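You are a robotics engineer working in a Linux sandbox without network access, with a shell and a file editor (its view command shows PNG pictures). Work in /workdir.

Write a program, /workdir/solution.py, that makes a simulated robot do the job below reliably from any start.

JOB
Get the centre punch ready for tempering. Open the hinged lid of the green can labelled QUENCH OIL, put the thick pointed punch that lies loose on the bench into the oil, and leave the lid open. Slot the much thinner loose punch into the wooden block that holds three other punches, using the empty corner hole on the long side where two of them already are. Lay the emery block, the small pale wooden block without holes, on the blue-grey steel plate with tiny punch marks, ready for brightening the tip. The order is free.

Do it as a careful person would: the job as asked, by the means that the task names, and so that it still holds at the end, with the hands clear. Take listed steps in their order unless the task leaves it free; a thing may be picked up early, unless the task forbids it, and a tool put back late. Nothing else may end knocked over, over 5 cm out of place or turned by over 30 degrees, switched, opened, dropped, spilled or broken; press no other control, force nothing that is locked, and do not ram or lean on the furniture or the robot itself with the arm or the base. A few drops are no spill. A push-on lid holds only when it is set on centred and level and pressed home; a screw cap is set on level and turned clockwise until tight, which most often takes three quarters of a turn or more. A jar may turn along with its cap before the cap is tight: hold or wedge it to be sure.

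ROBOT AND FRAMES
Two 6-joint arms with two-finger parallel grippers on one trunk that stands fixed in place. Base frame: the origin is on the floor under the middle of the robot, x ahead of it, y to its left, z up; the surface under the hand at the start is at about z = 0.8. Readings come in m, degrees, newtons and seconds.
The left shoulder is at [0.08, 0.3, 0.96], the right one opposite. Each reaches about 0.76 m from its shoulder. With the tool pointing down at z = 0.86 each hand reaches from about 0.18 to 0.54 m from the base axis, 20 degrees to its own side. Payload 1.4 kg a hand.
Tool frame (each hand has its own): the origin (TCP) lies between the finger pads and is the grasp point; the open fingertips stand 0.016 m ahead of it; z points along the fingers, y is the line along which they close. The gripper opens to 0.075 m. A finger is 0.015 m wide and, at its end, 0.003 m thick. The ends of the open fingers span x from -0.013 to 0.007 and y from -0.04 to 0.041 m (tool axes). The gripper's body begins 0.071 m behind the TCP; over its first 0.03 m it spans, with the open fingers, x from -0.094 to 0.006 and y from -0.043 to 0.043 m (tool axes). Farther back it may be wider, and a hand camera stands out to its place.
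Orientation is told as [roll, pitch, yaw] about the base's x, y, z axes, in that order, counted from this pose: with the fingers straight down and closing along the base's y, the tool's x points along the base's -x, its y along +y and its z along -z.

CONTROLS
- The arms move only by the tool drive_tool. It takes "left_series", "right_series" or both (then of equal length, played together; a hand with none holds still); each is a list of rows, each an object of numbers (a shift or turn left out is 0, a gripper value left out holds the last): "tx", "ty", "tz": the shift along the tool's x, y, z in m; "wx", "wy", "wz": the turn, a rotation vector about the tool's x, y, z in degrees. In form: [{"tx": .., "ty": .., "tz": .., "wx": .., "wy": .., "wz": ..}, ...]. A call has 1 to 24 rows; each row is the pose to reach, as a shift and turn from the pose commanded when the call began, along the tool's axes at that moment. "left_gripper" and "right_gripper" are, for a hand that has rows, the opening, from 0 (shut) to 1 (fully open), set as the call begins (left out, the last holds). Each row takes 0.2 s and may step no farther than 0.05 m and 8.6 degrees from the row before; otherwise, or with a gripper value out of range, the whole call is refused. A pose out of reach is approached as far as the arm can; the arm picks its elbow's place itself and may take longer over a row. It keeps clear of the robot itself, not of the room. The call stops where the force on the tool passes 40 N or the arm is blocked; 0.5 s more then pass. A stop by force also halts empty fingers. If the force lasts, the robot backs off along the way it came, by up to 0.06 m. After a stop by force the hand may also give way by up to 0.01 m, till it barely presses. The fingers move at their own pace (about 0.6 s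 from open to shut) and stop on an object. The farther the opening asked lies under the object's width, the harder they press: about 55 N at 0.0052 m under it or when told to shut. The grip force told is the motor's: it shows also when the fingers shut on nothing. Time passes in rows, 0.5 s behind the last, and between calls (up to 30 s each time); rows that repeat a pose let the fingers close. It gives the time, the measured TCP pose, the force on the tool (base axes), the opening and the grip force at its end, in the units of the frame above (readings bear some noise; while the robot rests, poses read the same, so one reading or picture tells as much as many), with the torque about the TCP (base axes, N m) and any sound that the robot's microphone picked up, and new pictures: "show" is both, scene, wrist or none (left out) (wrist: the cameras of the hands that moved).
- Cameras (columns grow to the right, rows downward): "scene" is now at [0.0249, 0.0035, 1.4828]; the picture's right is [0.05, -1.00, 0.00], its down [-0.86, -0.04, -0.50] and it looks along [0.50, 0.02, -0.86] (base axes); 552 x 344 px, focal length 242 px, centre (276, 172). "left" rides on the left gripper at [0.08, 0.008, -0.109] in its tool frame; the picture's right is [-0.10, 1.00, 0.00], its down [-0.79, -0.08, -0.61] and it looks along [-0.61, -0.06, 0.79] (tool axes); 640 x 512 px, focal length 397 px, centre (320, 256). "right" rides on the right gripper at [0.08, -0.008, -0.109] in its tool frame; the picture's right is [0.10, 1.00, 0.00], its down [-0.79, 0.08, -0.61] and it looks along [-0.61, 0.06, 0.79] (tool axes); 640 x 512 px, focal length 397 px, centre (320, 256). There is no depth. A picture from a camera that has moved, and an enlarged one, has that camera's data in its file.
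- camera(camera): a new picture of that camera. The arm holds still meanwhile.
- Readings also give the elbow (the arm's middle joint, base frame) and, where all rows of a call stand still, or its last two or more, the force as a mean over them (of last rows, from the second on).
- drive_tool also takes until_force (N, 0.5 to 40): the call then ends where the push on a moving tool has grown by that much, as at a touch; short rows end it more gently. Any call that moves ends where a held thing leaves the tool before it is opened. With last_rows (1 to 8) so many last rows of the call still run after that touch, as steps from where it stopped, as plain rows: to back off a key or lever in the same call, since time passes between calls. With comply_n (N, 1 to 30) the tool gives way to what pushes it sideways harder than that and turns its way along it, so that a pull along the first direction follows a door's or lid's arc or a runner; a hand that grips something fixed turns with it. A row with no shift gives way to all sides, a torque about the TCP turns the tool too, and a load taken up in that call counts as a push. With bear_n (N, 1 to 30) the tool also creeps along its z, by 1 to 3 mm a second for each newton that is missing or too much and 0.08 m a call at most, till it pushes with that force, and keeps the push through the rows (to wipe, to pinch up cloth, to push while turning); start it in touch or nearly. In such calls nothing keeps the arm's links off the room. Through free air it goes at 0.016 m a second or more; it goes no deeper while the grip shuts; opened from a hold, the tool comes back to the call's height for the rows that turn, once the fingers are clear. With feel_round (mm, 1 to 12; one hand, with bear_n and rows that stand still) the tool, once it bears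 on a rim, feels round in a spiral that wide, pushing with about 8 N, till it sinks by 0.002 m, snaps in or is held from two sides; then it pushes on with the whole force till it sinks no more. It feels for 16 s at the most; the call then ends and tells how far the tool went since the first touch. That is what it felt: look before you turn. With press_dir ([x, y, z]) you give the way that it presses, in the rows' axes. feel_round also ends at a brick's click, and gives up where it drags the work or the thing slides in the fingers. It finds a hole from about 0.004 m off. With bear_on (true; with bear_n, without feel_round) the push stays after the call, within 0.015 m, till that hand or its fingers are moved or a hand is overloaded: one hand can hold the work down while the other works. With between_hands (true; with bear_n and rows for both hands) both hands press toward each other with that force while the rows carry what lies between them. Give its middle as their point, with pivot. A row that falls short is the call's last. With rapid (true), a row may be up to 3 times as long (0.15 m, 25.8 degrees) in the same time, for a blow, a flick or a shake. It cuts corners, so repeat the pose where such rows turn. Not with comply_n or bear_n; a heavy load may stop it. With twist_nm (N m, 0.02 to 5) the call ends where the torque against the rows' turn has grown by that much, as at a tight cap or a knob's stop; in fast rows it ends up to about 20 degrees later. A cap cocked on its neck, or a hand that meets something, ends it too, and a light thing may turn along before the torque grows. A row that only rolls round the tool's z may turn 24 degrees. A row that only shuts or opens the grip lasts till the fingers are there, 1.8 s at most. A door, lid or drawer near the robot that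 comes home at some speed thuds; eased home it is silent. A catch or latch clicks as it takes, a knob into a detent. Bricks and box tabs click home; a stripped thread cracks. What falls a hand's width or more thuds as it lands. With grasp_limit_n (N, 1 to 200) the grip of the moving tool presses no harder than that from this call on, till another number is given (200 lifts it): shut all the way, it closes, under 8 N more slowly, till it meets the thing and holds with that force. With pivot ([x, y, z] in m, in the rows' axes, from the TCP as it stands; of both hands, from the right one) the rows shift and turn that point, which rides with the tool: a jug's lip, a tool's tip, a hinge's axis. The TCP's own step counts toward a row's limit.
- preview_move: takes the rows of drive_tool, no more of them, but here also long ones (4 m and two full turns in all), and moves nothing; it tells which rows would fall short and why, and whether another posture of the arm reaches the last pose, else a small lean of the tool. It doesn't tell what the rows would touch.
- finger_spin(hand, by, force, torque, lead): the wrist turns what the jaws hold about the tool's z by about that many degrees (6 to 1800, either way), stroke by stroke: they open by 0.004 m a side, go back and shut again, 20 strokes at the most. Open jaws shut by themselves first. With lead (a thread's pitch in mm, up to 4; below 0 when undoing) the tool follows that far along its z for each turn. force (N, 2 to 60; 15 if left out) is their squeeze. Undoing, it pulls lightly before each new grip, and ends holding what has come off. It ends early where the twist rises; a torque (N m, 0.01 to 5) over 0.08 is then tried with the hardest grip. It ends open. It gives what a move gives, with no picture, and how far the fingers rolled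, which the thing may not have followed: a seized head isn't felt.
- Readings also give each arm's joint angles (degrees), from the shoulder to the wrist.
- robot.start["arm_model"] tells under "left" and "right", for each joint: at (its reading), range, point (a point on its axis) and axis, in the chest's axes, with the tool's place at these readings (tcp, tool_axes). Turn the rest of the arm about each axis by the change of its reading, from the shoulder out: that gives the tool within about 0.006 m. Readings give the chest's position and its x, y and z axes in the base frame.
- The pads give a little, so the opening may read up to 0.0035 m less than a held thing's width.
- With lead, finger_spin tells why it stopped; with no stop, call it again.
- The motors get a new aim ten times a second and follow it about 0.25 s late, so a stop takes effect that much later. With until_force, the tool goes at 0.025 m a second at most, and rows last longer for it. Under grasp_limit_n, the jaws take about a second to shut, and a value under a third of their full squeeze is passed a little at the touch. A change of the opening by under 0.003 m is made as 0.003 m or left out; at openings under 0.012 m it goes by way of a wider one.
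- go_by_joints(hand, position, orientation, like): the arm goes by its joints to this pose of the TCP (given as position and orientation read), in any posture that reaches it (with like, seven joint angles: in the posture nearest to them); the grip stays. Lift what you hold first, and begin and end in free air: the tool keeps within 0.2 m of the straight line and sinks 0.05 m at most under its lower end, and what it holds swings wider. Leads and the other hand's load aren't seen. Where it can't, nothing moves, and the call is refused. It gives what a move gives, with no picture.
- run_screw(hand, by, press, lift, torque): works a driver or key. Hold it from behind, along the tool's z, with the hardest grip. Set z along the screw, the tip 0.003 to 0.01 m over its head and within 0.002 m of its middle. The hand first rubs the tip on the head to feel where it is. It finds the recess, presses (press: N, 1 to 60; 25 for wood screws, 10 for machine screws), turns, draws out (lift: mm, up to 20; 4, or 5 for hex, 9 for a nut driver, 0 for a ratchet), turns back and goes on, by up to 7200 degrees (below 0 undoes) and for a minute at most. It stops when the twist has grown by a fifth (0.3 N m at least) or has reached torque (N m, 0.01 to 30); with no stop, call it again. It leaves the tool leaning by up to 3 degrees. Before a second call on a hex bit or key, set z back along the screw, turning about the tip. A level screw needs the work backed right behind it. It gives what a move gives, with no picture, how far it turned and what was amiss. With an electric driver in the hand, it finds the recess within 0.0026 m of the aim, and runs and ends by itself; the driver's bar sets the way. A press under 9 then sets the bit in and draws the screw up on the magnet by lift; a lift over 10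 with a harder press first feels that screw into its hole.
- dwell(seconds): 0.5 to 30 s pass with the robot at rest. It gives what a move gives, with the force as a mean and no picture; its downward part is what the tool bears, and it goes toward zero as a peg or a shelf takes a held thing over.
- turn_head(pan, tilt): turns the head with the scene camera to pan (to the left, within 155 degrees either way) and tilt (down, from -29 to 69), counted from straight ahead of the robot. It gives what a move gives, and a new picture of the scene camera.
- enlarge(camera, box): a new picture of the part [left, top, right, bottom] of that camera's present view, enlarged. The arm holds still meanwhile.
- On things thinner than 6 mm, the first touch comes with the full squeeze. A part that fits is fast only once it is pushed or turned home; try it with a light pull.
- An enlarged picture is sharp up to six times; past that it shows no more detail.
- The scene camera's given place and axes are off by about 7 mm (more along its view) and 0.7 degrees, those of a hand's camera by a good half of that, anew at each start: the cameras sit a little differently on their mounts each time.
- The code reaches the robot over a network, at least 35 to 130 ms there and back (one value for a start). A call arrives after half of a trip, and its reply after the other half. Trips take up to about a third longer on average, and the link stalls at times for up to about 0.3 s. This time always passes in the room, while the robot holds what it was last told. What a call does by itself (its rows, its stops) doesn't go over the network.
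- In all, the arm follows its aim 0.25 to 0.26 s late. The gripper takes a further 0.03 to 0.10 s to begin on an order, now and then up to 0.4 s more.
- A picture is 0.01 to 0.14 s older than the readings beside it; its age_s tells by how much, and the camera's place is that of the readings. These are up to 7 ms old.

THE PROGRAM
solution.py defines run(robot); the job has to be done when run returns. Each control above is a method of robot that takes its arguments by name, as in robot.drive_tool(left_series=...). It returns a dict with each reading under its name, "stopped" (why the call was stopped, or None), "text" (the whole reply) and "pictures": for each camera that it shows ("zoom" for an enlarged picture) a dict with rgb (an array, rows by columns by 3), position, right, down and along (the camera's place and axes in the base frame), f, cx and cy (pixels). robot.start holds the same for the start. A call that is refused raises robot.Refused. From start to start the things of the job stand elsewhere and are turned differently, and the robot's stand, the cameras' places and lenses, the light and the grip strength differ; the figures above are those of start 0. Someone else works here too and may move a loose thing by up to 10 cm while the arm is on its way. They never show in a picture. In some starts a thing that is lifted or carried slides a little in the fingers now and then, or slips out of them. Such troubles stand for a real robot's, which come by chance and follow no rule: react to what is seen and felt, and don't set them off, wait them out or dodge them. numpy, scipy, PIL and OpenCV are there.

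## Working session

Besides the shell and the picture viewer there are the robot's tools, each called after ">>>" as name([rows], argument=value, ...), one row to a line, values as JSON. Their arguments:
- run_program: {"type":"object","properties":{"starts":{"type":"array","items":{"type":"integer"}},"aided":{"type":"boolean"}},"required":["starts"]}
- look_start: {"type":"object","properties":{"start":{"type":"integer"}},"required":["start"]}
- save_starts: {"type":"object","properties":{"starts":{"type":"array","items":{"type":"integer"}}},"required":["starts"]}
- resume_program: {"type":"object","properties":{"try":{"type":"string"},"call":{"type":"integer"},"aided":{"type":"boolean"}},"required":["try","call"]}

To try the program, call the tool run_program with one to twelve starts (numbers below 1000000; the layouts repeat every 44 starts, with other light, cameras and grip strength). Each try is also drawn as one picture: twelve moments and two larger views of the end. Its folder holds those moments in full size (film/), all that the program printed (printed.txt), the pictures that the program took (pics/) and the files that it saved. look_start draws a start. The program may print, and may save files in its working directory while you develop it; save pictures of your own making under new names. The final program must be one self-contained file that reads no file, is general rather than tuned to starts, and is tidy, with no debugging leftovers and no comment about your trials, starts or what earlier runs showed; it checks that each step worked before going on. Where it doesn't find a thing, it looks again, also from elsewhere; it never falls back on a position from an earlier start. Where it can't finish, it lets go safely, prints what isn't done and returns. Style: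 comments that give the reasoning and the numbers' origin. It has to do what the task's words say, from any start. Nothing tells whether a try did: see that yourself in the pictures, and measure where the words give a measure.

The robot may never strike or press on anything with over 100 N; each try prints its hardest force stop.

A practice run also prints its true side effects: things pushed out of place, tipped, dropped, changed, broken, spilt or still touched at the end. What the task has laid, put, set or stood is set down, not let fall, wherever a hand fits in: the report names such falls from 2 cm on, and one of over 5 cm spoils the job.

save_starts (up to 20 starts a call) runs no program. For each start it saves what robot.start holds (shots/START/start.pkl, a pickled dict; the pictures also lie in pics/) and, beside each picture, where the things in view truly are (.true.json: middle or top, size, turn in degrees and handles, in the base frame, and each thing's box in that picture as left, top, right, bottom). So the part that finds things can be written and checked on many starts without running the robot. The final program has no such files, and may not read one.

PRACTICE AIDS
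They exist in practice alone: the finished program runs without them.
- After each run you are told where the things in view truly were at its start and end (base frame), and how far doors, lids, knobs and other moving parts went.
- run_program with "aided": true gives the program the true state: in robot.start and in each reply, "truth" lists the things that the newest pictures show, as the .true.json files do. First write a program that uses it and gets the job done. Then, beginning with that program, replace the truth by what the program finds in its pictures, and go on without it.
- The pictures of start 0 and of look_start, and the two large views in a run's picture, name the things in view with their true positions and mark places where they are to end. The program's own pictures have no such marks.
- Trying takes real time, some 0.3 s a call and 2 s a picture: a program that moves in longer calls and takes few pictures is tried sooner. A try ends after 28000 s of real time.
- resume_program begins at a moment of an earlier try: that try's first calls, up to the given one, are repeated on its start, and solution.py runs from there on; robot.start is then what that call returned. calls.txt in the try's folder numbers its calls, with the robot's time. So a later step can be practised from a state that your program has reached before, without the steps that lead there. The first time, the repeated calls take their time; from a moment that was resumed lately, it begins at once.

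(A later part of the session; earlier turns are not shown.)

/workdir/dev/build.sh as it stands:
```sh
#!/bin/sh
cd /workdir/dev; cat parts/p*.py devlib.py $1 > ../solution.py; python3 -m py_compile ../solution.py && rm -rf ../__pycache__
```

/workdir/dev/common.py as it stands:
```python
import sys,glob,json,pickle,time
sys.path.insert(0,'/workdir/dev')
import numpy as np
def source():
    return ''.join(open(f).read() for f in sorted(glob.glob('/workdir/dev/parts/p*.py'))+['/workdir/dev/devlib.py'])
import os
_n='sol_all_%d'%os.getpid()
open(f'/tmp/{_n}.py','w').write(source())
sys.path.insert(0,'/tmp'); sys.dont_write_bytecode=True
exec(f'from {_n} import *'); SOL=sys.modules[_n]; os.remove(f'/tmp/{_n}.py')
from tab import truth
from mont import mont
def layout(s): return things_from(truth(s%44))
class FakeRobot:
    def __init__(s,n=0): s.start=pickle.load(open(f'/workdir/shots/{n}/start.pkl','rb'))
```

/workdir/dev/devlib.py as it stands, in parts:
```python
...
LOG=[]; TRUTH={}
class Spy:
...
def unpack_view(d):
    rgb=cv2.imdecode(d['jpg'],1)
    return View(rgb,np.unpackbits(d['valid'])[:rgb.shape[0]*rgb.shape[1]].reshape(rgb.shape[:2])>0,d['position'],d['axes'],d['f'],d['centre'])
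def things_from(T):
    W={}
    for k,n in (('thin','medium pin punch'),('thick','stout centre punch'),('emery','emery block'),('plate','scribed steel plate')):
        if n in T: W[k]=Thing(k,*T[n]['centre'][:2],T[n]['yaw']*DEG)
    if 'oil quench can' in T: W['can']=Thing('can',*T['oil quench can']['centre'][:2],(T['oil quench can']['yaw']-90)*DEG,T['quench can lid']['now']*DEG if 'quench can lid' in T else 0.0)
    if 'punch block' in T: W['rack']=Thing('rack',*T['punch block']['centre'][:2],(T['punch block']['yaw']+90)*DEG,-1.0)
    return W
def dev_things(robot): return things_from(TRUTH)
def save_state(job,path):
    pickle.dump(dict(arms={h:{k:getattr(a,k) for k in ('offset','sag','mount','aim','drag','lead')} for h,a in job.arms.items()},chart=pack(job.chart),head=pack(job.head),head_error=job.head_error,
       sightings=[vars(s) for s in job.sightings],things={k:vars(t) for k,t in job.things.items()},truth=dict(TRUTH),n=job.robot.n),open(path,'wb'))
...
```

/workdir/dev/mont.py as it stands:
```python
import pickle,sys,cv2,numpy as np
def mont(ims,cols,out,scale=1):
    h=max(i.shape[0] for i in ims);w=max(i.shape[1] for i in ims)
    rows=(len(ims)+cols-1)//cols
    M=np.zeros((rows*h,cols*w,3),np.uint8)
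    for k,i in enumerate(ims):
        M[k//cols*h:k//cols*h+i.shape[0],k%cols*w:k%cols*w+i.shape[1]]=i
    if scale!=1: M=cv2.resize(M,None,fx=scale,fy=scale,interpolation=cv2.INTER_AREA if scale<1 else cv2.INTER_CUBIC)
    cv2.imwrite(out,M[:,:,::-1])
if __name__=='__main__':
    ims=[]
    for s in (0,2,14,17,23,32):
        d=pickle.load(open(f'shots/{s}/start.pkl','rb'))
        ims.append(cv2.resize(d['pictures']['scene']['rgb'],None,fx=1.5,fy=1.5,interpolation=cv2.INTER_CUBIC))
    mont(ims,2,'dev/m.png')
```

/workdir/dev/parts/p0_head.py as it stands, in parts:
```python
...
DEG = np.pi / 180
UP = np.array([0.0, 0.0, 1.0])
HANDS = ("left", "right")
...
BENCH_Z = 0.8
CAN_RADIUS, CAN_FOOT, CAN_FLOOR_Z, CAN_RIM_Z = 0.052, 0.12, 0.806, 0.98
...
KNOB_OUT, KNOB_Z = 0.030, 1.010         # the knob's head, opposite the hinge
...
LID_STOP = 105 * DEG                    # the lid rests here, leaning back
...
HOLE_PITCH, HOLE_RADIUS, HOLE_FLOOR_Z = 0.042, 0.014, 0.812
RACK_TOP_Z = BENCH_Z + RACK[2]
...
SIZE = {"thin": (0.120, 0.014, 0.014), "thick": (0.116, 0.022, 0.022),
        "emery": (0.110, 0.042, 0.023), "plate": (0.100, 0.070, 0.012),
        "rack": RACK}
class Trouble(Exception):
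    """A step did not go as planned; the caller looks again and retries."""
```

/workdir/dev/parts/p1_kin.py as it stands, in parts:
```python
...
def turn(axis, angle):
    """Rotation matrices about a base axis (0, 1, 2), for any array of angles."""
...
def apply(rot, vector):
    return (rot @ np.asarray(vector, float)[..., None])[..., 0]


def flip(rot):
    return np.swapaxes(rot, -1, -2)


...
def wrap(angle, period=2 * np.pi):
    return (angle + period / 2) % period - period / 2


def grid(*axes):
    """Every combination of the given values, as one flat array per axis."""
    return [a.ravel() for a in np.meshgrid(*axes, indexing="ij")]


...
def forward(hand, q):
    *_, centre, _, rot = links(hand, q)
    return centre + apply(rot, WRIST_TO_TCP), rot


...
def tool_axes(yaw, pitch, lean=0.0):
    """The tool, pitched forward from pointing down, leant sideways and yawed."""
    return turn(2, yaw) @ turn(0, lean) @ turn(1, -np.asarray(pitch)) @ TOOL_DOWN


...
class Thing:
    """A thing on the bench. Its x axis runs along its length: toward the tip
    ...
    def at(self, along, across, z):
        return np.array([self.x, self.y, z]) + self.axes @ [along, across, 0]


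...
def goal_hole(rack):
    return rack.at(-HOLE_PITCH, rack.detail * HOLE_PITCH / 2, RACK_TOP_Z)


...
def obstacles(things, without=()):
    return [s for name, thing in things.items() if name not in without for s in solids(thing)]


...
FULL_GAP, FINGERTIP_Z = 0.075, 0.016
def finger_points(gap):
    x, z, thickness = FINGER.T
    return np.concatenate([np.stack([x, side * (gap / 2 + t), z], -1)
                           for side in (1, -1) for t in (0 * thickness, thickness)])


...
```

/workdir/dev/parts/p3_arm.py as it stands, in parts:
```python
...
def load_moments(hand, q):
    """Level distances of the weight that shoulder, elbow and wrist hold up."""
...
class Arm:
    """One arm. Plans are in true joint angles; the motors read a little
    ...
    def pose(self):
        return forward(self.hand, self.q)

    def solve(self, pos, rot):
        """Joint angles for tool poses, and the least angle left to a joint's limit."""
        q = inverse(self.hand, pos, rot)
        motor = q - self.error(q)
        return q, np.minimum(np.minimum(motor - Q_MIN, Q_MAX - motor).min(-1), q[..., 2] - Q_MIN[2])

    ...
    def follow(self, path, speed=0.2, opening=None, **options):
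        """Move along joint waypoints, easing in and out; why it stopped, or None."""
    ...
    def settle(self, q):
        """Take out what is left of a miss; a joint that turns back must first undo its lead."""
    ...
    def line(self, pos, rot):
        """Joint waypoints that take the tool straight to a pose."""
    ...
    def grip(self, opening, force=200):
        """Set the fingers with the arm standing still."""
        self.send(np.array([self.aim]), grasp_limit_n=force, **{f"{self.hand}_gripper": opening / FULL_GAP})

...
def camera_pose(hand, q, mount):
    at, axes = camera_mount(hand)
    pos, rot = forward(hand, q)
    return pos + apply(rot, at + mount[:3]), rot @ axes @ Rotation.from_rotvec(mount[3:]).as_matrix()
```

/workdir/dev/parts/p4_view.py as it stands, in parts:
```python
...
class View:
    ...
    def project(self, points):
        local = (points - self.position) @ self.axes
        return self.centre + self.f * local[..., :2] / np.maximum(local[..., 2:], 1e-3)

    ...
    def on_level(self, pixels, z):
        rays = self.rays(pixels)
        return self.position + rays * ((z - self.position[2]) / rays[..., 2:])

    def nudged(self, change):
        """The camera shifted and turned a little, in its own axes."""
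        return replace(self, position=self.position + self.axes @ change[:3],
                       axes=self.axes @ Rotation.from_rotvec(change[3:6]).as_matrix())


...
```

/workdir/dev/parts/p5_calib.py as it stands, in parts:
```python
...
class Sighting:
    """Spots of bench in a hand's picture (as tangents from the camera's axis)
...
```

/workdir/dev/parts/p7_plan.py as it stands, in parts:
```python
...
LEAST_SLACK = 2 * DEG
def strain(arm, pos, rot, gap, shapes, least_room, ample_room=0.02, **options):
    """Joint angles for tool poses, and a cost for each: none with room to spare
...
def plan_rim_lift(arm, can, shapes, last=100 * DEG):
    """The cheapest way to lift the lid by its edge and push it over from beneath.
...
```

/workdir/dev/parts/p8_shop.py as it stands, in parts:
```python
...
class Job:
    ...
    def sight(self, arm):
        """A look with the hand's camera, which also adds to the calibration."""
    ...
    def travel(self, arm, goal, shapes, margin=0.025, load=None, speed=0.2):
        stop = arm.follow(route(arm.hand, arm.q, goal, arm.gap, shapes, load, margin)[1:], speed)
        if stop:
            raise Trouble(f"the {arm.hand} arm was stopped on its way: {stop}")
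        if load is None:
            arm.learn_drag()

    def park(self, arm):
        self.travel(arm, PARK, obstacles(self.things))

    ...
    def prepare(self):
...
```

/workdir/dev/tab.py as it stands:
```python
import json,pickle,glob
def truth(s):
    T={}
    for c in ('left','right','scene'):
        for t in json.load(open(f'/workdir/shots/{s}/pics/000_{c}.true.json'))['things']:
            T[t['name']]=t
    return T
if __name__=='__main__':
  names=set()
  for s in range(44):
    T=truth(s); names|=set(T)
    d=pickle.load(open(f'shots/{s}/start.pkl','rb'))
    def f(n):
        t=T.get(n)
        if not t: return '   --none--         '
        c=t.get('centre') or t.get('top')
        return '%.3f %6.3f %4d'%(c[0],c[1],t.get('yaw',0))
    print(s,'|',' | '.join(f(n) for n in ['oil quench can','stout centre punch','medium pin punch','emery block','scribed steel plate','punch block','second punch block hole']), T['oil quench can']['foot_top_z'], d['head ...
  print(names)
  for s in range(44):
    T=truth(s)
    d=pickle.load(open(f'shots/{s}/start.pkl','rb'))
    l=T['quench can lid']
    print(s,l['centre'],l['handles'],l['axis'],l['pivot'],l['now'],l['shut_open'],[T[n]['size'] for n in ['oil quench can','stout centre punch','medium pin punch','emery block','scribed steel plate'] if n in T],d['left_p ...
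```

```bash
cd /workdir/dev; cat >> parts/p7_plan.py <<'E'
@dataclass
class Hold:
    """Where a held thing's middle and axes lie in the tool's axes; one or many."""
    kind: str
    centre: np.ndarray
    axes: np.ndarray

    def tool(self, centre, axes):
        """The tool's pose that puts the thing at this one."""
        rot = axes @ flip(self.axes)
        return centre - apply(rot, self.centre), rot

    def __getitem__(self, index):
        return Hold(self.kind, self.centre[index], self.axes[index])

    @property
    def points(self):
        along, across, up = grid(np.linspace(-0.5, 0.5, 7), [-0.5, 0.5], [-0.5, 0.5])
        return self.centre + (np.c_[along, across, up] * SIZE[self.kind]) @ self.axes.T


# Per thing: the opening to come in with, the fingertips' height over the bench,
# and the grip's places along it, from the middle.
TAKE_GAP = {"thin": 0.045, "thick": 0.052, "emery": FULL_GAP}
TAKE_HEIGHT = {"thin": 0.002, "thick": 0.003, "emery": 0.005}
TAKE_SHIFTS = {"thin": np.arange(-0.02, 0.016, 0.005), "thick": np.arange(-0.035, 0.021, 0.011),
               "emery": np.arange(-0.036, 0.037, 0.012)}
LIFT = 0.06 * UP


def grasps(arm, thing, shapes, gap):
    """The ways to take a lying thing across its width, and their costs."""
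    way, shift, pitch = grid([0, np.pi], TAKE_SHIFTS[thing.kind], np.arange(-30, 53, 5) * DEG)
    rot = tool_axes(thing.yaw + way, pitch)
    pos = thing.centre + shift[:, None] * thing.axes[:, 0] - apply(rot, [-0.002, 0, 0.011])
    pos[:, 2] = BENCH_Z + TAKE_HEIGHT[thing.kind] - (finger_points(gap) @ flip(rot))[..., 2].min(-1)
    cost = (strain(arm, pos, rot, gap, shapes, 0.004, 0.015, tips_on_bench=True)[1]
            + sum(0.5 * strain(arm, pos + share * LIFT, rot, gap, shapes, 0.004, 0.015)[1] for share in (0.5, 1))
            + 0.5 * (pitch / (50 * DEG))**2 + 0.5 * (shift / 0.035)**2)
    usable = np.isfinite(cost)
    return Hold(thing.kind, apply(flip(rot), thing.centre - pos), flip(rot) @ thing.axes)[usable], cost[usable]


def upright(spin, tilt, down):
    """A punch's axes when it stands: tip down (1) or head down (-1), tilted in the fingers' plane."""
    return turn(2, spin) @ turn(1, tilt + down * np.pi / 2)


def berths(kind, things):
    """Where a thing may be let go: its middle and axes, the way back out, and a cost."""
    half = SIZE[kind][0] / 2
    if kind == "emery":
        plate = things["plate"]
        skew, along, across = grid(np.arange(-180, 180, 10) * DEG, [-0.015, 0, 0.015], [-0.008, 0, 0.008])
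        centre = plate.at(0, 0, BENCH_Z + SIZE["plate"][2] + SIZE[kind][2] / 2) + np.c_[along, across] @ plate.axes.T[:2]
        cost = 1.5 * np.sin(skew)**2 + abs(along) / 0.01 + abs(across) / 0.005
        return centre, turn(2, plate.yaw + skew), np.tile(0.045 * UP, (len(cost), 1)), cost
    if kind == "thin":
        # Head down it stands like the others. The hole's play allows 16 degrees.
        spin, tilt, down, short = grid(np.arange(-180, 180, 10) * DEG, np.array([-7, 0, 7]) * DEG, [-1, 1], [0, 0.007])
        axes = upright(spin, tilt, down)
        rise = -down[:, None] * axes[..., 0]
        depth = RACK_TOP_Z - HOLE_FLOOR_Z
        centre = goal_hole(things["rack"]) - depth / 2 * UP + (half - depth / 2 + short)[:, None] * rise
        return centre, axes, (depth + 0.02 - short)[:, None] * rise, 4.0 * (down > 0) + 6 * abs(tilt) + 100 * short
    spin, tilt, down, depth = grid(np.arange(-180, 180, 15) * DEG, np.arange(-24, 25, 12) * DEG, [-1, 1],
                                   np.arange(0.06, 0.13, 0.015))
    axes = upright(spin, tilt, down)
    rise = -down[:, None] * axes[..., 0]
    centre = things["can"].at(0, 0, CAN_RIM_Z - depth[0] / 2) + np.c_[0 * depth, 0 * depth, (depth[0] - depth) / 2] \
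        + (half - depth / 2)[:, None] * rise
    return centre, axes, (depth + 0.02)[:, None] * UP, abs(tilt) + 30 * (0.13 - depth)


# The fingers open this much more than the thing's width to let it go.
RELEASE_PLAY = 0.022


def plan_berth(arm, holds, hold_cost, things):
    """The best of the holds together with its set-down: cost, hold, and the tool's poses."""
    kind = holds.kind
    shapes = obstacles(things, without=[kind])
    centre, axes, out, cost = berths(kind, things)
    pos, rot = holds[:, None].tool(centre, axes)
    cost = hold_cost[:, None] + cost
    gap = SIZE[kind][1] + RELEASE_PLAY
    # Reach is quick to check; the room is then checked for the likeliest only.
    for step in (0, out):
        slack = arm.solve(pos + step, rot)[1]
        cost = np.where(slack > LEAST_SLACK, cost, np.inf)
    ranked = np.argsort(cost, axis=None)[:np.isfinite(cost).sum()]
    best = (np.inf, None, None)
    for first in range(0, len(ranked), 1500):
        i, j = np.unravel_index(ranked[first:first + 1500], cost.shape)
        if cost[i[0], j[0]] > best[0]:
            break
        p, r = pos[i, j], rot[i, j]
        away = np.broadcast_to(0.045 * UP, p.shape) if kind == "emery" else 0.015 * UP - 0.06 * r[..., 2]
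        total = cost[i, j] + strain(arm, p, r, gap, shapes, 0.003, 0.01)[1]
        for step in (out[j] / 2, out[j], away):
            total += 0.4 * strain(arm, p + step, r, gap, shapes, 0.003, 0.015)[1]
        k = total.argmin()
        if total[k] < best[0]:
            best = (total[k], holds[i[k]], (p[k], r[k], out[j[k]], away[k]))
    return best


def plan_transfer(arms, kind, things):
    """The arm, hold and opening that serve best to take a thing and set it down."""
    for gap in (TAKE_GAP[kind], SIZE[kind][1] + 0.016):
        options = []
        for arm in arms:
            holds, cost = grasps(arm, things[kind], obstacles(things, without=[kind]), gap)
            options.append((*plan_berth(arm, holds, cost, things), arm))
        cost, hold, berth, arm = min(options, key=lambda option: option[0])
        if np.isfinite(cost):
            return arm, hold, gap, cost, berth
    raise Trouble(f"no way to take the {kind} and set it down")


E
cat > t13.py <<'E'
from common import *
arms=[Arm(FakeRobot(0),h) for h in HANDS]
for s in map(int,sys.argv[1:]):
    W=layout(s); o=[]; t=time.time()
    for k in ('emery','thin','thick'):
        if k=='thick': W['can'].detail=LID_STOP
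        try:
            a,hold,gap,c,(p,r,out,away)=plan_transfer(arms,k,W)
            pk=hold.tool(W[k].centre,W[k].axes)[1]
            pitch=np.arctan2(-pk[2,0],-pk[2,2])/DEG; A=r@hold.axes; ctr=p+r@hold.centre
            ex={'emery':'sk %3.0f'%(wrap(np.arctan2(A[1,0],A[0,0])-W['plate'].yaw,np.pi)/DEG),'thin':'up' if A[2,0]>0 else 'DOWN','thick':'low %.3f'%(ctr[2]-0.058*abs(A[2,0]))}[k]
            o.append('%s %.1f p%3.0f %s%s'%(a.hand[0],c,pitch,ex,'' if gap==TAKE_GAP[k] else ' NARROW'))
        except Trouble: o.append('NONE')
    print(s,' | '.join(o),'%.0fs'%(time.time()-t))
E
python3 t13.py $(seq 0 43)
```

```text
0 r 2.0 p 45 sk -40 | l 0.1 p-15 up | r 3.2 p 10 low 0.921 2s
1 r 1.5 p 45 sk -30 | l 1.8 p -5 up | r 2.4 p -0 low 0.920 3s
2 r 1.1 p 35 sk   0 | l 4.3 p 30 DOWN | NONE 1s
3 r 1.8 p 45 sk -40 | l 0.2 p-25 up | r 3.2 p-10 low 0.923 6s
4 r 1.0 p 30 sk   0 | l 4.2 p 30 DOWN | l 2.7 p 10 low 0.921 4s
5 r 2.3 p 45 sk -50 | l 0.1 p-20 up | r 2.3 p -0 low 0.920 5s
6 r 1.6 p 50 sk   0 | l 1.4 p-10 up | r 2.3 p -0 low 0.920 3s
7 r 1.1 p 35 sk   0 | l 7.0 p-10 DOWN | r 3.3 p-25 low 0.923 2s
8 r 1.7 p 45 sk  30 | l 0.3 p 30 up | r 2.6 p -0 low 0.920 4s
9 r 0.9 p 25 sk -10 | l 0.2 p 25 up | r 2.5 p -0 low 0.920 3s
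10 r 3.0 p 50 sk  20 | r 0.2 p-20 up | NONE 1s
11 r 2.3 p 45 sk -50 | l 0.2 p 25 up | r 2.3 p -0 low 0.920 3s
12 r 1.0 p 35 sk   0 | l 0.1 p-20 up | r 2.4 p-10 low 0.920 2s
13 r 2.4 p 45 sk -60 | l 0.2 p 25 up | r 2.3 p -0 low 0.920 6s
14 NONE | l 0.1 p-20 up | l 2.4 p-20 low 0.920 2s
15 r 1.1 p 35 sk  10 | l 4.3 p-30 DOWN | r 2.3 p -0 low 0.920 4s
16 r 0.9 p 20 sk   0 | l 2.3 p-10 up | r 2.5 p-25 low 0.920 3s
17 r 3.2 p 50 sk -20 | l 0.3 p 35 up | l 3.1 p-10 low 0.923 5s
18 r 1.6 p 50 sk -10 | l 4.2 p 30 DOWN | r 2.3 p -0 low 0.920 5s
19 r 1.5 p 40 sk -30 | l 0.3 p-15 up | l 2.4 p -5 low 0.920 3s
20 r 0.9 p 20 sk   0 | l 2.1 p 30 up | l 4.7 p 35 low 0.923 2s
21 r 1.1 p 40 sk   0 | l 1.1 p 25 up | NONE 2s
22 r 1.8 p 45 sk -40 | l 5.8 p-25 DOWN | r 2.5 p -0 low 0.920 3s
23 l 3.1 p 50 sk  10 | l 0.3 p 30 up | r 3.8 p 10 low 0.921 NARROW 4s
24 r 1.0 p 30 sk -10 | l 0.1 p-20 up | r 2.3 p -0 low 0.920 4s
25 r 1.7 p 50 sk  20 | l 0.1 p-20 up | l 2.5 p -0 low 0.920 4s
26 NONE | l 0.5 p 35 up | l 4.0 p 40 low 0.920 1s
27 r 2.7 p 50 sk -40 | l 4.5 p 30 DOWN | NONE 2s
28 l 2.3 p 40 sk  60 | l 0.3 p 35 up | l 2.3 p -0 low 0.920 2s
29 r 1.4 p 45 sk  20 | l 0.2 p 25 up | r 2.4 p -0 low 0.920 5s
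30 r 1.8 p 45 sk -30 | l 3.9 p-10 up | l 3.7 p-25 low 0.921 6s
31 r 2.9 p 45 sk -90 | l 2.1 p-30 up NARROW | NONE 2s
32 l 1.6 p 45 sk  20 | l 4.1 p-20 DOWN | l 2.7 p 40 low 0.920 3s
33 r 1.3 p 45 sk -20 | l 0.2 p-15 up | r 2.3 p -0 low 0.920 3s
34 r 2.9 p 45 sk -90 | l 4.5 p 35 DOWN | l 2.3 p -0 low 0.920 2s
35 l 1.3 p 45 sk -10 | l 0.3 p 30 up | r 2.3 p -0 low 0.920 5s
36 r 1.0 p 35 sk   0 | l 4.2 p 25 DOWN | l 2.5 p-20 low 0.920 3s
37 r 1.8 p 45 sk  40 | r 4.2 p-20 DOWN | NONE 2s
38 r 2.3 p 50 sk  40 | l 4.2 p 30 DOWN | l 2.5 p -0 low 0.920 3s
39 r 1.1 p 40 sk   0 | l 4.4 p 40 DOWN | l 3.3 p 30 low 0.923 3s
40 r 1.0 p 35 sk   0 | l 4.2 p 30 DOWN | r 2.4 p -0 low 0.920 3s
41 r 2.1 p 45 sk -50 | l 0.2 p 30 up | r 4.2 p 20 low 0.920 2s
42 l 1.9 p 40 sk  40 | l 0.3 p 35 up | l 2.8 p 45 low 0.920 1s
43 r 1.4 p 45 sk -20 | l 0.7 p-15 up | r 2.3 p -0 low 0.920 3s
```

```bash
cd /workdir/dev; cat > m_all.py <<'E'
def tr(robot,n):
    robot.camera(camera='scene'); t=TRUTH[n]; return t['centre'],t.get('yaw'),t.get('tilt'),t.get('now')
NAME={'thin':'medium pin punch','thick':'stout centre punch','emery':'emery block'}
def lid(job,robot):
    can=job.things['can']; others=obstacles(job.things,['can'])
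    c,q,arm=min([(*plan_rim_lift(a,can,others),a) for a in job.arms.values()],key=lambda o:o[0])
    arm.grip(0)
    job.travel(arm,q[0],obstacles(job.things)); arm.settle(q[0]); print('call',robot.n,arm.hand,'F',arm.force)
    for part in (q[1:2],q[2:3],q[3:5],q[5:-1],q[-1:]):
        st=arm.follow(part,0.04)
        print(st,'err',((arm.pose[0]-forward(arm.hand,part[-1])[0])*1e3).round(1),'F',arm.force,tr(robot,'quench can lid')[3],TRUTH['oil quench can']['centre'])
    can.detail=LID_STOP
    job.park(arm)
def move(job,robot,kind):
    robot.camera(camera='scene'); job.things.update({k:v for k,v in dev_things(robot).items() if k==kind})
    arm,hold,gap,c,(p,r,out,away)=plan_transfer(job.arms.values(),kind,job.things)
    th=job.things[kind]; pos,rot=hold.tool(th.centre,th.axes)
    arm.grip(gap)
    job.travel(arm,arm.solve(pos+LIFT,rot)[0],obstacles(job.things))
    job.sight(arm)
    arm.follow(arm.line(pos+0.012*UP,rot),0.08); arm.settle(arm.solve(pos+0.012*UP,rot)[0])
    arm.follow(arm.line(pos,rot),0.04)
    print(kind,arm.hand,'take err',((arm.pose[0]-pos)*1e3).round(1),end=' ')
    arm.grip(0); print('gap',arm.gap,end=' ')
    arm.follow(arm.line(pos+LIFT,rot),0.08); print(arm.gap,end=' '); job.sight(arm)
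    others=obstacles(job.things,[kind])
    job.travel(arm,arm.solve(p+out,r)[0],others,load=hold.points,speed=0.15); arm.settle(arm.solve(p+out,r)[0]); job.sight(arm)
    t=tr(robot,NAME[kind]); P,R=arm.pose
    print(arm.gap,'hold err',((t[0]-(P+R@hold.centre))*1e3).round(1),t[1:3],end=' ')
    st=arm.follow(arm.line(p,r),0.05)
    print(st,'put err',((arm.pose[0]-p)*1e3).round(1),tr(robot,NAME[kind])[0],end=' ')
    arm.grip(SIZE[kind][1]+RELEASE_PLAY)
    arm.follow(arm.line(p+away,r),0.08)
    print(tr(robot,NAME[kind]))
    c=p+r@hold.centre; A=r@hold.axes
    job.things.pop(kind)
    if kind=='thin': job.things[kind]=Thing('slotted',*goal_hole(job.things['rack'])[:2],0)
    if kind=='emery': job.things[kind]=Thing('laid',c[0],c[1],np.arctan2(A[1,0],A[0,0]))
    job.park(arm)
def run(robot):
    robot=Spy(robot); job=Job(robot)
    try:
        job.prepare(); save_state(job,'state.pkl'); print('calls',robot.n,[a.drag.round(2) for a in job.arms.values()])
        move(job,robot,'emery'); move(job,robot,'thin')
        lid(job,robot)
        move(job,robot,'thick')
    finally:
        pickle.dump(LOG,open('log.pkl','wb'))
E
./build.sh m_all.py
```

```text
(no output)
```

>>> run_program(starts=[24], aided=true)

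```text
start 24: the program crashed; ended at 284 s after 144 calls; force stops 0; side effects: centre punch is still touched; picture: runs/014_start24/film.png
truly, at the start (base frame, m): quench can lid middle [0.627, 0.111, 0.986], turned to -0.0 degrees (shut 0.0, open 105.0); stout centre punch middle [0.33, -0.093, 0.811], turned 178.0 degrees; oil quench can middle [0.629, 0.111, 0.89], turned -102.0 degrees; medium pin punch middle [0.332, 0.214, 0.807], turned 95.0 degrees; second punch block hole top [0.438, 0.289, 0.812], turned -90.0 degrees; emery block middle [0.468, -0.106, 0.811], turned -7.0 degrees; scribed steel plate middle [0.609, -0.168, 0.806], turned 72.0 degrees; medium flat-nosed punch middle [0.48, 0.289, 0.877], turned -7.0 degrees; punch block middle [0.48, 0.31, 0.83], turned -90.0 degrees; short flat-nosed punch middle [0.522, 0.289, 0.872], turned -18.0 degrees; long flat-nosed punch middle [0.522, 0.331, 0.887], turned -17.0 degrees; punch drawer middle [0.47, 0.489, 0.692], slid to 0.0 (shut 0.0, open 0.33); abrasives drawer middle [0.47, -0.08, 0.692], slid to 0.0 (shut 0.0, open 0.33); wire brush middle [0.717, 0.409, 0.814], turned -86.0 degrees; forge gas knob middle [0.737, -0.288, 0.835], turned to 0.0 degrees (shut 0.0, open 160.0); rusty steel plate middle [0.71, -0.535, 0.805], turned -2.0 degrees
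truly, at the end (base frame, m): quench can lid middle [0.627, 0.111, 0.986], turned to -0.0 degrees (shut 0.0, open 105.0); stout centre punch middle [0.624, 0.099, 1.061], turned -87.0 degrees; oil quench can middle [0.629, 0.111, 0.89], turned -102.0 degrees; medium pin punch middle [0.445, 0.189, 0.807], turned -141.0 degrees; second punch block hole top [0.438, 0.289, 0.812], turned -90.0 degrees; emery block middle [0.604, -0.174, 0.823], turned 61.0 degrees; scribed steel plate middle [0.609, -0.168, 0.806], turned 72.0 degrees; short flat-nosed punch middle [0.522, 0.289, 0.872], turned -34.0 degrees; medium flat-nosed punch middle [0.485, 0.294, 0.877], turned 45.0 degrees; long flat-nosed punch middle [0.522, 0.331, 0.887], turned -38.0 degrees; vice jaw middle [0.29, 0.875, 0.87], slid to 0.0 (shut 0.0, open 0.08); punch block middle [0.48, 0.31, 0.83], turned -90.0 degrees; rubbing stone middle [0.83, 0.207, 0.805], turned -87.0 degrees; wire brush middle [0.717, 0.409, 0.814], turned -86.0 degrees; water quench pot middle [0.935, -0.095, 0.883], turned -70.0 degrees; abrasives drawer middle [0.47, -0.08, 0.692], slid to 0.0 (shut 0.0, open 0.33)
truly, parts that move: quench can lid turns from 0 (shut) to 105 (open) degrees: -0 at the start, -0 to -0 on the way, -0 at the end; punch drawer slides from 0 (shut) to 330 (open) mm: 0 at the start, 0 to 0 on the way, 0 at the end; abrasives drawer slides from 0 (shut) to 330 (open) mm: 0 at the start, 0 to 0 on the way, 0 at the end; forge gas knob turns from 0 (shut) to 160 (open) degrees: 0 at the start, 0 to 0 on the way, 0 at the end; forge door turns from 0 (shut) to 110 (open) degrees: 0 at the start, 0 to 0 on the way, 0 at the end; vice jaw slides from 0 (shut) to 80 (open) mm: 0 at the start, 0 to 0 on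 the way, 0 at the end; spark button slides from 0 (shut) to 6 (open) mm: -0 at the start, -0 to -0 on the way, -0 at the end; vice screw bar turns from 0 (shut) to 200 (open) degrees: 0 at the start, 0 to 0 on the way, 0 at the end
calls 67 [array([0.8 , 0.78, 0.46, 0.34, 0.58, 1.1 ]), array([0.71, 0.36, 0.5 , 0.48, 0.72, 0.94])]
emery right take err [0.5 0.9 2.7] gap 0.0409 0.0409 0.0409 hold err [-7.3 -1.7 -1.5] (61.0, 1) None put err [-0.9 -0.8  1. ] [0.603, -0.174, 0.824] ([0.604, -0.174, 0.823], 61.0, 0, None)
thin left take err [-0.7 -0.3  0.6] gap 0.0132 0.0132 0.0132 hold err [ -1.7 -12.8  10.7] (93.0, 90) None put err [16.6  0.1 34. ] [0.452, 0.276, 0.92] ([0.445, 0.189, 0.807], -141.0, 90, None)
call 115 left F [0.2 1.  2.6]
None err [-0.5 -0.2  0.4] F [-2.6  0.7  1.7] -0.0 [0.629, 0.111, 0.89]
None err [-0.2 -0.  -1.2] F [ 0.  -0.8 -2.5] -0.0 [0.629, 0.111, 0.89]
None err [-0.8 -0.7 -1.7] F [-5.   1.6  1.6] -0.0 [0.629, 0.111, 0.89]
None err [-0.8 -1.  -0.3] F [-8.1  3.1  0.5] -0.0 [0.629, 0.111, 0.89]
None err [ 0.4 -0.3 -4.1] F [ 4.8 -1.4 -0.2] -0.0 [0.629, 0.111, 0.89]
thick right take err [-1.1  0.8  0.4] gap 0.0216 0.0216 0.0216 hold err [ -6.3 -12.7   7.8] (-87.0, 89) Traceback (most recent call last):
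  File "<frozen runpy>", line 203, in _run_module_as_main
  File "<frozen runpy>", line 88, in _run_code
  File "solution.py", line 1184, in run
    move(job,robot,'thick')
    ~~~~^^^^^^^^^^^^^^^^^^^
  File "solution.py", line 1168, in move
    st=arm.follow(arm.line(p,r),0.05)
  File "solution.py", line 461, in follow
    stop = self.send(np.array(aims), **options)
  File "solution.py", line 433, in send
    reply = self.read(self.robot.drive_tool(**{f"{self.hand}_series": series}, **options))
                      ~~~~~~~~~~~~~~~~~~~~~^^^^^^^^^^^^^^^^^^^^^^^^^^^^^^^^^^^^^^^^^^^^^^
  File "solution.py", line 1114, in f
    return s.note(getattr(s.r,name)(**k))
                  ~~~~~~~~~~~~~~~~~^^^^^
           ~~~~~~~~~~~~^^
Refused: row 1 steps farther than a row can; nothing moved
```

View /workdir/runs/014_start24/film.png

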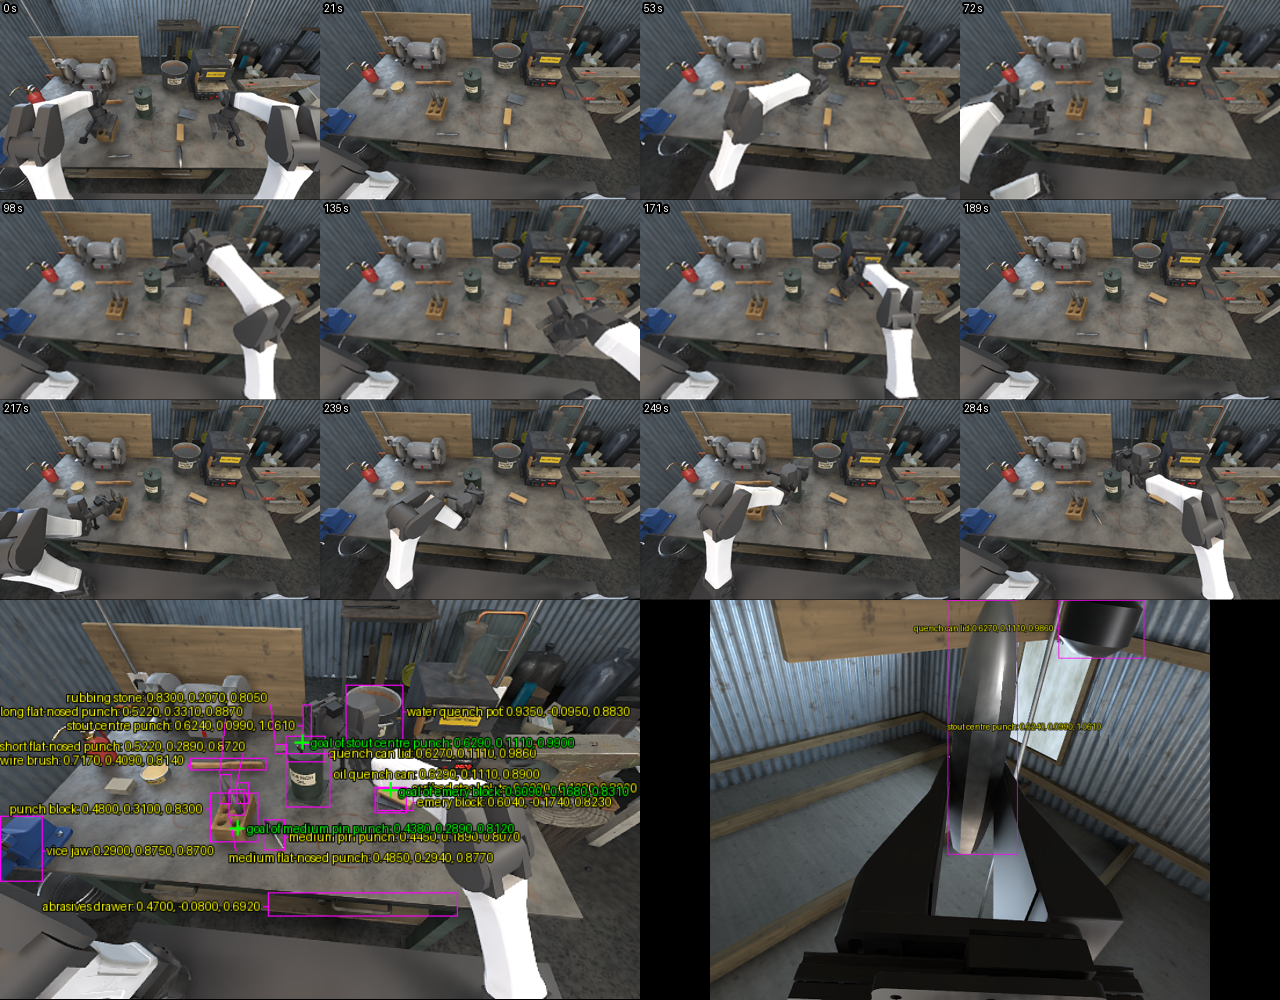

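```bash
cd /workdir/dev; cat > t14.py <<'E'
from common import *
run=sys.argv[1]
L=pickle.load(open(f'/workdir/runs/{run}/log.pkl','rb')); d=pickle.load(open(f'/workdir/runs/{run}/state.pkl','rb'))
print('head',d['head_error']*[1e3,1e3,1e3,57,57,57])
for h,a in d['arms'].items(): print(h,a['offset']/DEG,a['sag']/DEG,a['mount']*[1e3,1e3,1e3,57,57,57])
for e in L:
    if e[0]=='sight': print(e[1],e[5] and (e[5][0],(e[5][1]*[1e3,1e3,1e3,57,57,57]).round(1)))
c=[e for e in L if e[0]=='calib'][-1]; x,cuts=c[1],c[2]
print(x[cuts[0]+18:cuts[1]].reshape(-1,6).std(0)*0.2,x[cuts[1]+18:].reshape(-1,6).std(0)*0.2)
E
python3 t14.py 014_start24
```

```text
head [-3.042 -5.185 11.539  1.002 -1.234 -0.764]
left [-0.838  0.092 -0.808 -0.824  1.204 -3.481] [0.    0.47  1.866 1.208 0.    0.   ] [ 2.091 -0.603  1.449 -0.179 -0.427 -0.244]
right [ 1.579 -0.32  -1.02  -2.571  0.912  1.507] [0.    0.53  1.707 1.325 0.    0.   ] [-4.25  -6.012  1.592 -0.115 -0.186 -0.008]
left (183, array([21.3, -2.4, -4. , -0.8, -2.5,  2.7]))
left (135, array([ 5. , 15.3, 11.2,  1. , -2.2,  3.1]))
left (191, array([  4.7, -16.6, -13.6,  -1.4,  -2.8,   2.7]))
left (173, array([-1.4, -0.7, -1.1, -0.2, -0.3,  0.1]))
left (209, array([-1.1, -3.9, -0.6, -0.4, -0.2,  0.1]))
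left (141, array([-0.2,  0.2, -0.7,  0.2, -0.4, -0.4]))
left (120, array([-3.2, -0.6,  1.5, -0.8,  0.2,  0.1]))
left (101, array([-1.3, -2.7, -1.3, -0.8, -0.9, -0.3]))
left (145, array([ 1. ,  2.3, -2. ,  0.5, -0.2, -0.3]))
right (251, array([-1.9,  1.1, -6.2, -2. , -0.2,  3.5]))
right (173, array([-10.4,  -6.1,  -4. ,  -1.1,   1.5,   2. ]))
right (118, array([ 1.7, 14. ,  5.8,  1.5, -3.2, -0.1]))
right (166, array([-2.2,  0.5,  2.2,  0.2, -0.1, -0.2]))
right (171, array([-2.2, -0.4, -2.6, -0.1,  0.6,  0.1]))
right (192, array([ 2.6, -0. ,  2. , -0.7, -0.3, -0.4]))
right (200, array([ 0.7, -1.4,  0.2, -0.5,  0. ,  0.2]))
right (197, array([ 1. ,  1.3,  2.3, -0.3, -0.2,  0.2]))
right (204, array([-0.7,  1. ,  0.8,  0.1, -0.2, -0. ]))
right (175, array([-0.6,  0.5,  0.2,  0.1, -0.1, -0.1]))
right (149, array([ 0.5, -0. , -0.4,  0.1, -0. , -0.2]))
right (142, array([ 1.4,  1.2,  0.6,  0.1,  0. , -0.1]))
left (119, array([ 0.7,  0.3, -0. ,  0.2,  0.2,  0. ]))
left (116, array([ 0.2, -1.1, -0.4,  0.1,  0.4,  0.3]))
left None
right (188, array([-0.1, -0.6,  0.2, -0.2, -0.3,  0.1]))
right (256, array([ 1.4, -1.4,  0.5, -0.2, -0.2, -0.1]))
right None
[0.078 0.067 0.078 0.057 0.346 0.108] [0.093 0.12  0.058 0.061 0.164 0.072]
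```

```bash
cd /workdir/dev; cat > t15.py <<'E'
from common import *
ims=[]
for run in sys.argv[1:]:
    L=pickle.load(open(f'/workdir/runs/{run}/log.pkl','rb')); d=pickle.load(open(f'/workdir/runs/{run}/state.pkl','rb'))
    e=[e for e in L if e[0]=='chart'][0]; C=unpack_view(e[1]); W=things_from(e[2])
    for k in ('rack','can','emery','plate'):
        t=W[k]
        if k=='can': P=np.array([t.at(a*0.06,b*0.06,0.804) for a in(-1,1) for b in (-1,1)]+[t.at(KNOB_OUT,0,KNOB_Z)])
        else: P=np.array([t.at(a*SIZE[k][0]/2,b*SIZE[k][1]/2,0.8+SIZE[k][2]) for a in(-1,1) for b in (-1,1)])
        c=C.project(P).mean(0).astype(int)-[160,190]; im=C.rgb[max(c[1],0):c[1]+340,c[0]:c[0]+320].copy(); c[1]=max(c[1],0)
        for V,col in ((C,(255,0,0)),(C.nudged(d['head_error']),(0,255,0))):
            for u in V.project(P): cv2.circle(im,tuple((u-c).round().astype(int).tolist()),2,col,-1)
        ims.append(im)
mont(ims,4,'m.png',1.15)
E
python3 t15.py 012_start0 014_start24
```

```text
(no output)
```

View /workdir/dev/m.png

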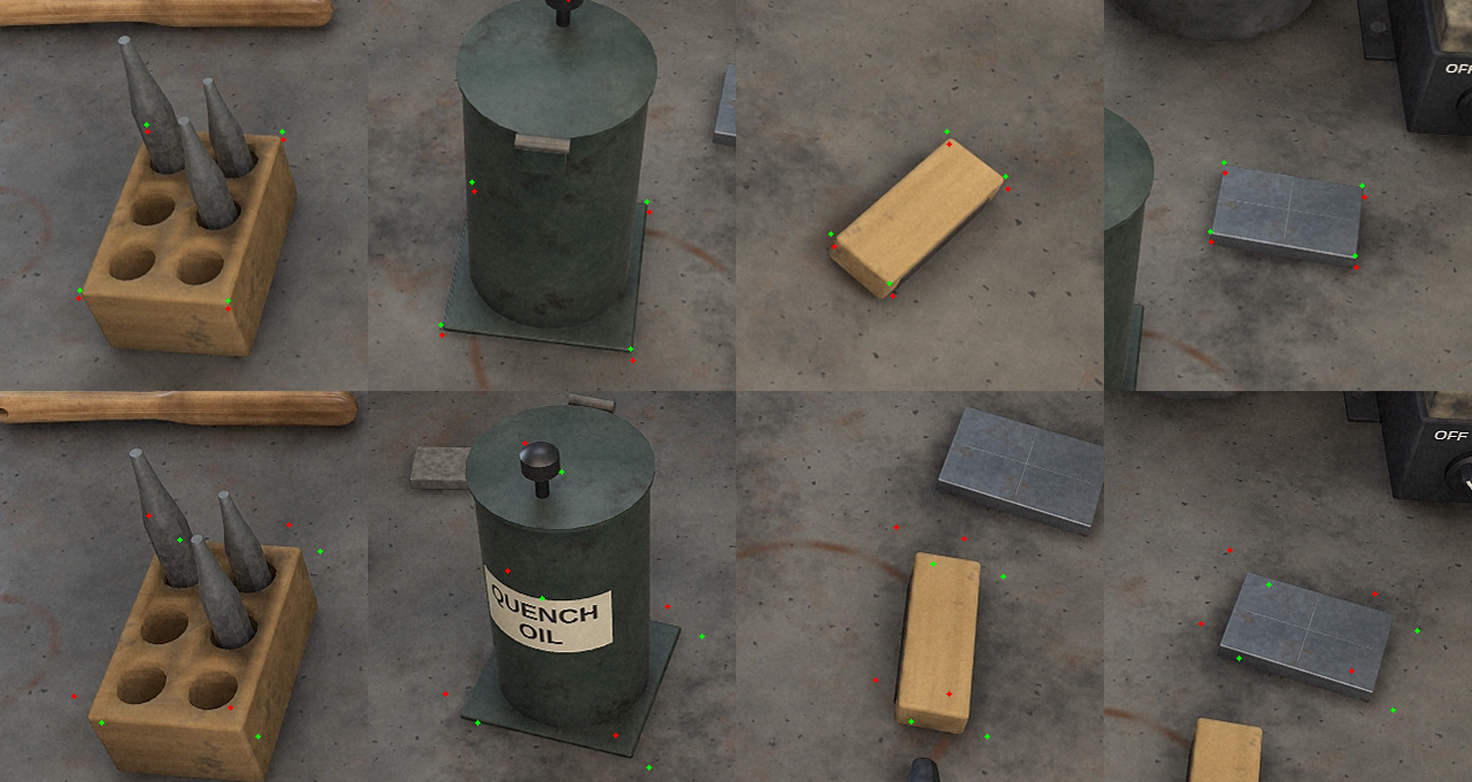

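```bash
cd /workdir/dev; cat > t16.py <<'E'
from common import *
def fit(run,ext):
    d=pickle.load(open(f'/workdir/runs/{run}/state.pkl','rb')); head=unpack_view(d['chart']); S=[Sighting(**s) for s in d['sightings']]
    G={h:[np.array([getattr(s,k) for s in S if s.hand==h]) for k in ('motor','tangents','chart_pixels')] for h in HANDS}
    us=np.array([0,0.5,1.8,1.7,0,0])*DEG
    asp=np.r_[[0.003]*3,[0.3*DEG]*3,[4*DEG]*6,np.array([0,0.6,1.2,2,0,0])*DEG]
    n=[len(G[h][0]) for h in HANDS]; cuts=np.cumsum([6,6,18+6*n[0],18+6*n[1]])
    hs=np.r_[[0.005]*3,[0.5*DEG]*3]; bs=np.r_[[0.01]*3,[1*DEG]*3]*ext
    def res(x):
        a,b,l,r,_=np.split(x,cuts); ch=head.nudged(a*hs); out=[x]; b=b*bs; Rb=Rotation.from_rotvec(b[3:]).as_matrix(); c0=np.array([0,0,0.96])
        for h,p in zip(HANDS,(l,r)):
            m,t,px=G[h]; mo,of,sg=np.split(p[:18]*asp,3)
            pos,ax=camera_pose(h,m+of+(us+sg)*load_moments(h,m)+p[18:].reshape(-1,6)*0.2*DEG,mo)
            pos=(pos-c0)@Rb.T+c0+b[:3]; ax=Rb@ax
            loc=(ch.on_level(px,BENCH_Z)-pos[:,None])@ax
            out.append(((loc[...,:2]/loc[...,2:]-t)*397/0.7).ravel())
        return np.concatenate(out)
    r=least_squares(res,np.zeros(cuts[-1])); x=r.x
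    cov=np.linalg.inv(r.jac.T@r.jac); sd=np.sqrt(np.diag(cov))
    u=np.array([1e3]*3+[57.3]*3)
    print(run,ext,'cost %.0f prior %.0f'%(r.cost,(x**2).sum()/2),'head',(x[:6]*hs*u).round(1),'base',(x[6:12]*bs*u).round(2),'sd',(sd[6:12]*bs*u).round(2))
for run in sys.argv[1:]:
    fit(run,0); fit(run,1)
E
python3 t16.py 012_start0 014_start24; python3 - <<'E'
import pickle
for s in (0,24,16):
    d=pickle.load(open(f'/workdir/shots/{s}/start.pkl','rb')); print(d['chest position'],d['chest axes'],d['pictures']['scene']['position'],d['head pan, tilt'])
E
grep -h position /workdir/runs/01[24]_start*/pics/00[34]*zoom*.json | head; ls /workdir/runs/014_start24/pics | head
```

```text
012_start0 0 cost 155 prior 37 head [ 6.9  2.  -2.6 -0.3 -0.4  0.3] base [ 0.  0. -0. -0. -0.  0.] sd [0. 0. 0. 0. 0. 0.]
012_start0 1 cost 127 prior 18 head [ 1.3  0.4 -1.  -0.2 -0.4  0.3] base [ 3.4   5.67 -2.88 -0.06 -0.89 -0.  ] sd [4.54 4.54 1.42 0.11 0.12 0.45]
014_start24 0 cost 178 prior 38 head [-3.  -5.3 11.4  1.  -1.2 -0.8] base [-0. -0.  0.  0.  0.  0.] sd [0. 0. 0. 0. 0. 0.]
014_start24 1 cost 150 prior 18 head [-0.5  1.9  5.9  1.  -0.6  0.1] base [-8.3  -2.78  0.18 -0.06 -0.75 -1.14] sd [4.53 4.53 1.61 0.12 0.11 0.45]
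[0.0, 0.0, 0.9598] [[1.0, 0.0, 0.0], [0.0, 1.0, 0.0], [0.0, 0.0, 1.0]] [0.0249 0.0035 1.4828] [2.8, 59.7]
[0.0001, -0.0, 0.96] [[1.0, 0.0, 0.0], [0.0, 1.0, 0.0], [0.0, 0.0, 1.0]] [4.0600e-02 1.0000e-04 1.5023e+00] [0.1, 45.6]
[-0.0, -0.0001, 0.9599] [[1.0, 0.0, 0.0], [0.0, 1.0, 0.0], [0.0, 0.0, 1.0]] [ 3.970e-02 -1.400e-03  1.501e+00] [-0.9, 46.5]
000_left.json
000_left.png
000_right.json
000_right.png
000_scene.json
000_scene.png
012_scene.json
012_scene.png
013_zoom.json
013_zoom.pnggrep: /workdir/runs/01[24]_start*/pics/00[34]*zoom*.json: No such file or directory
```

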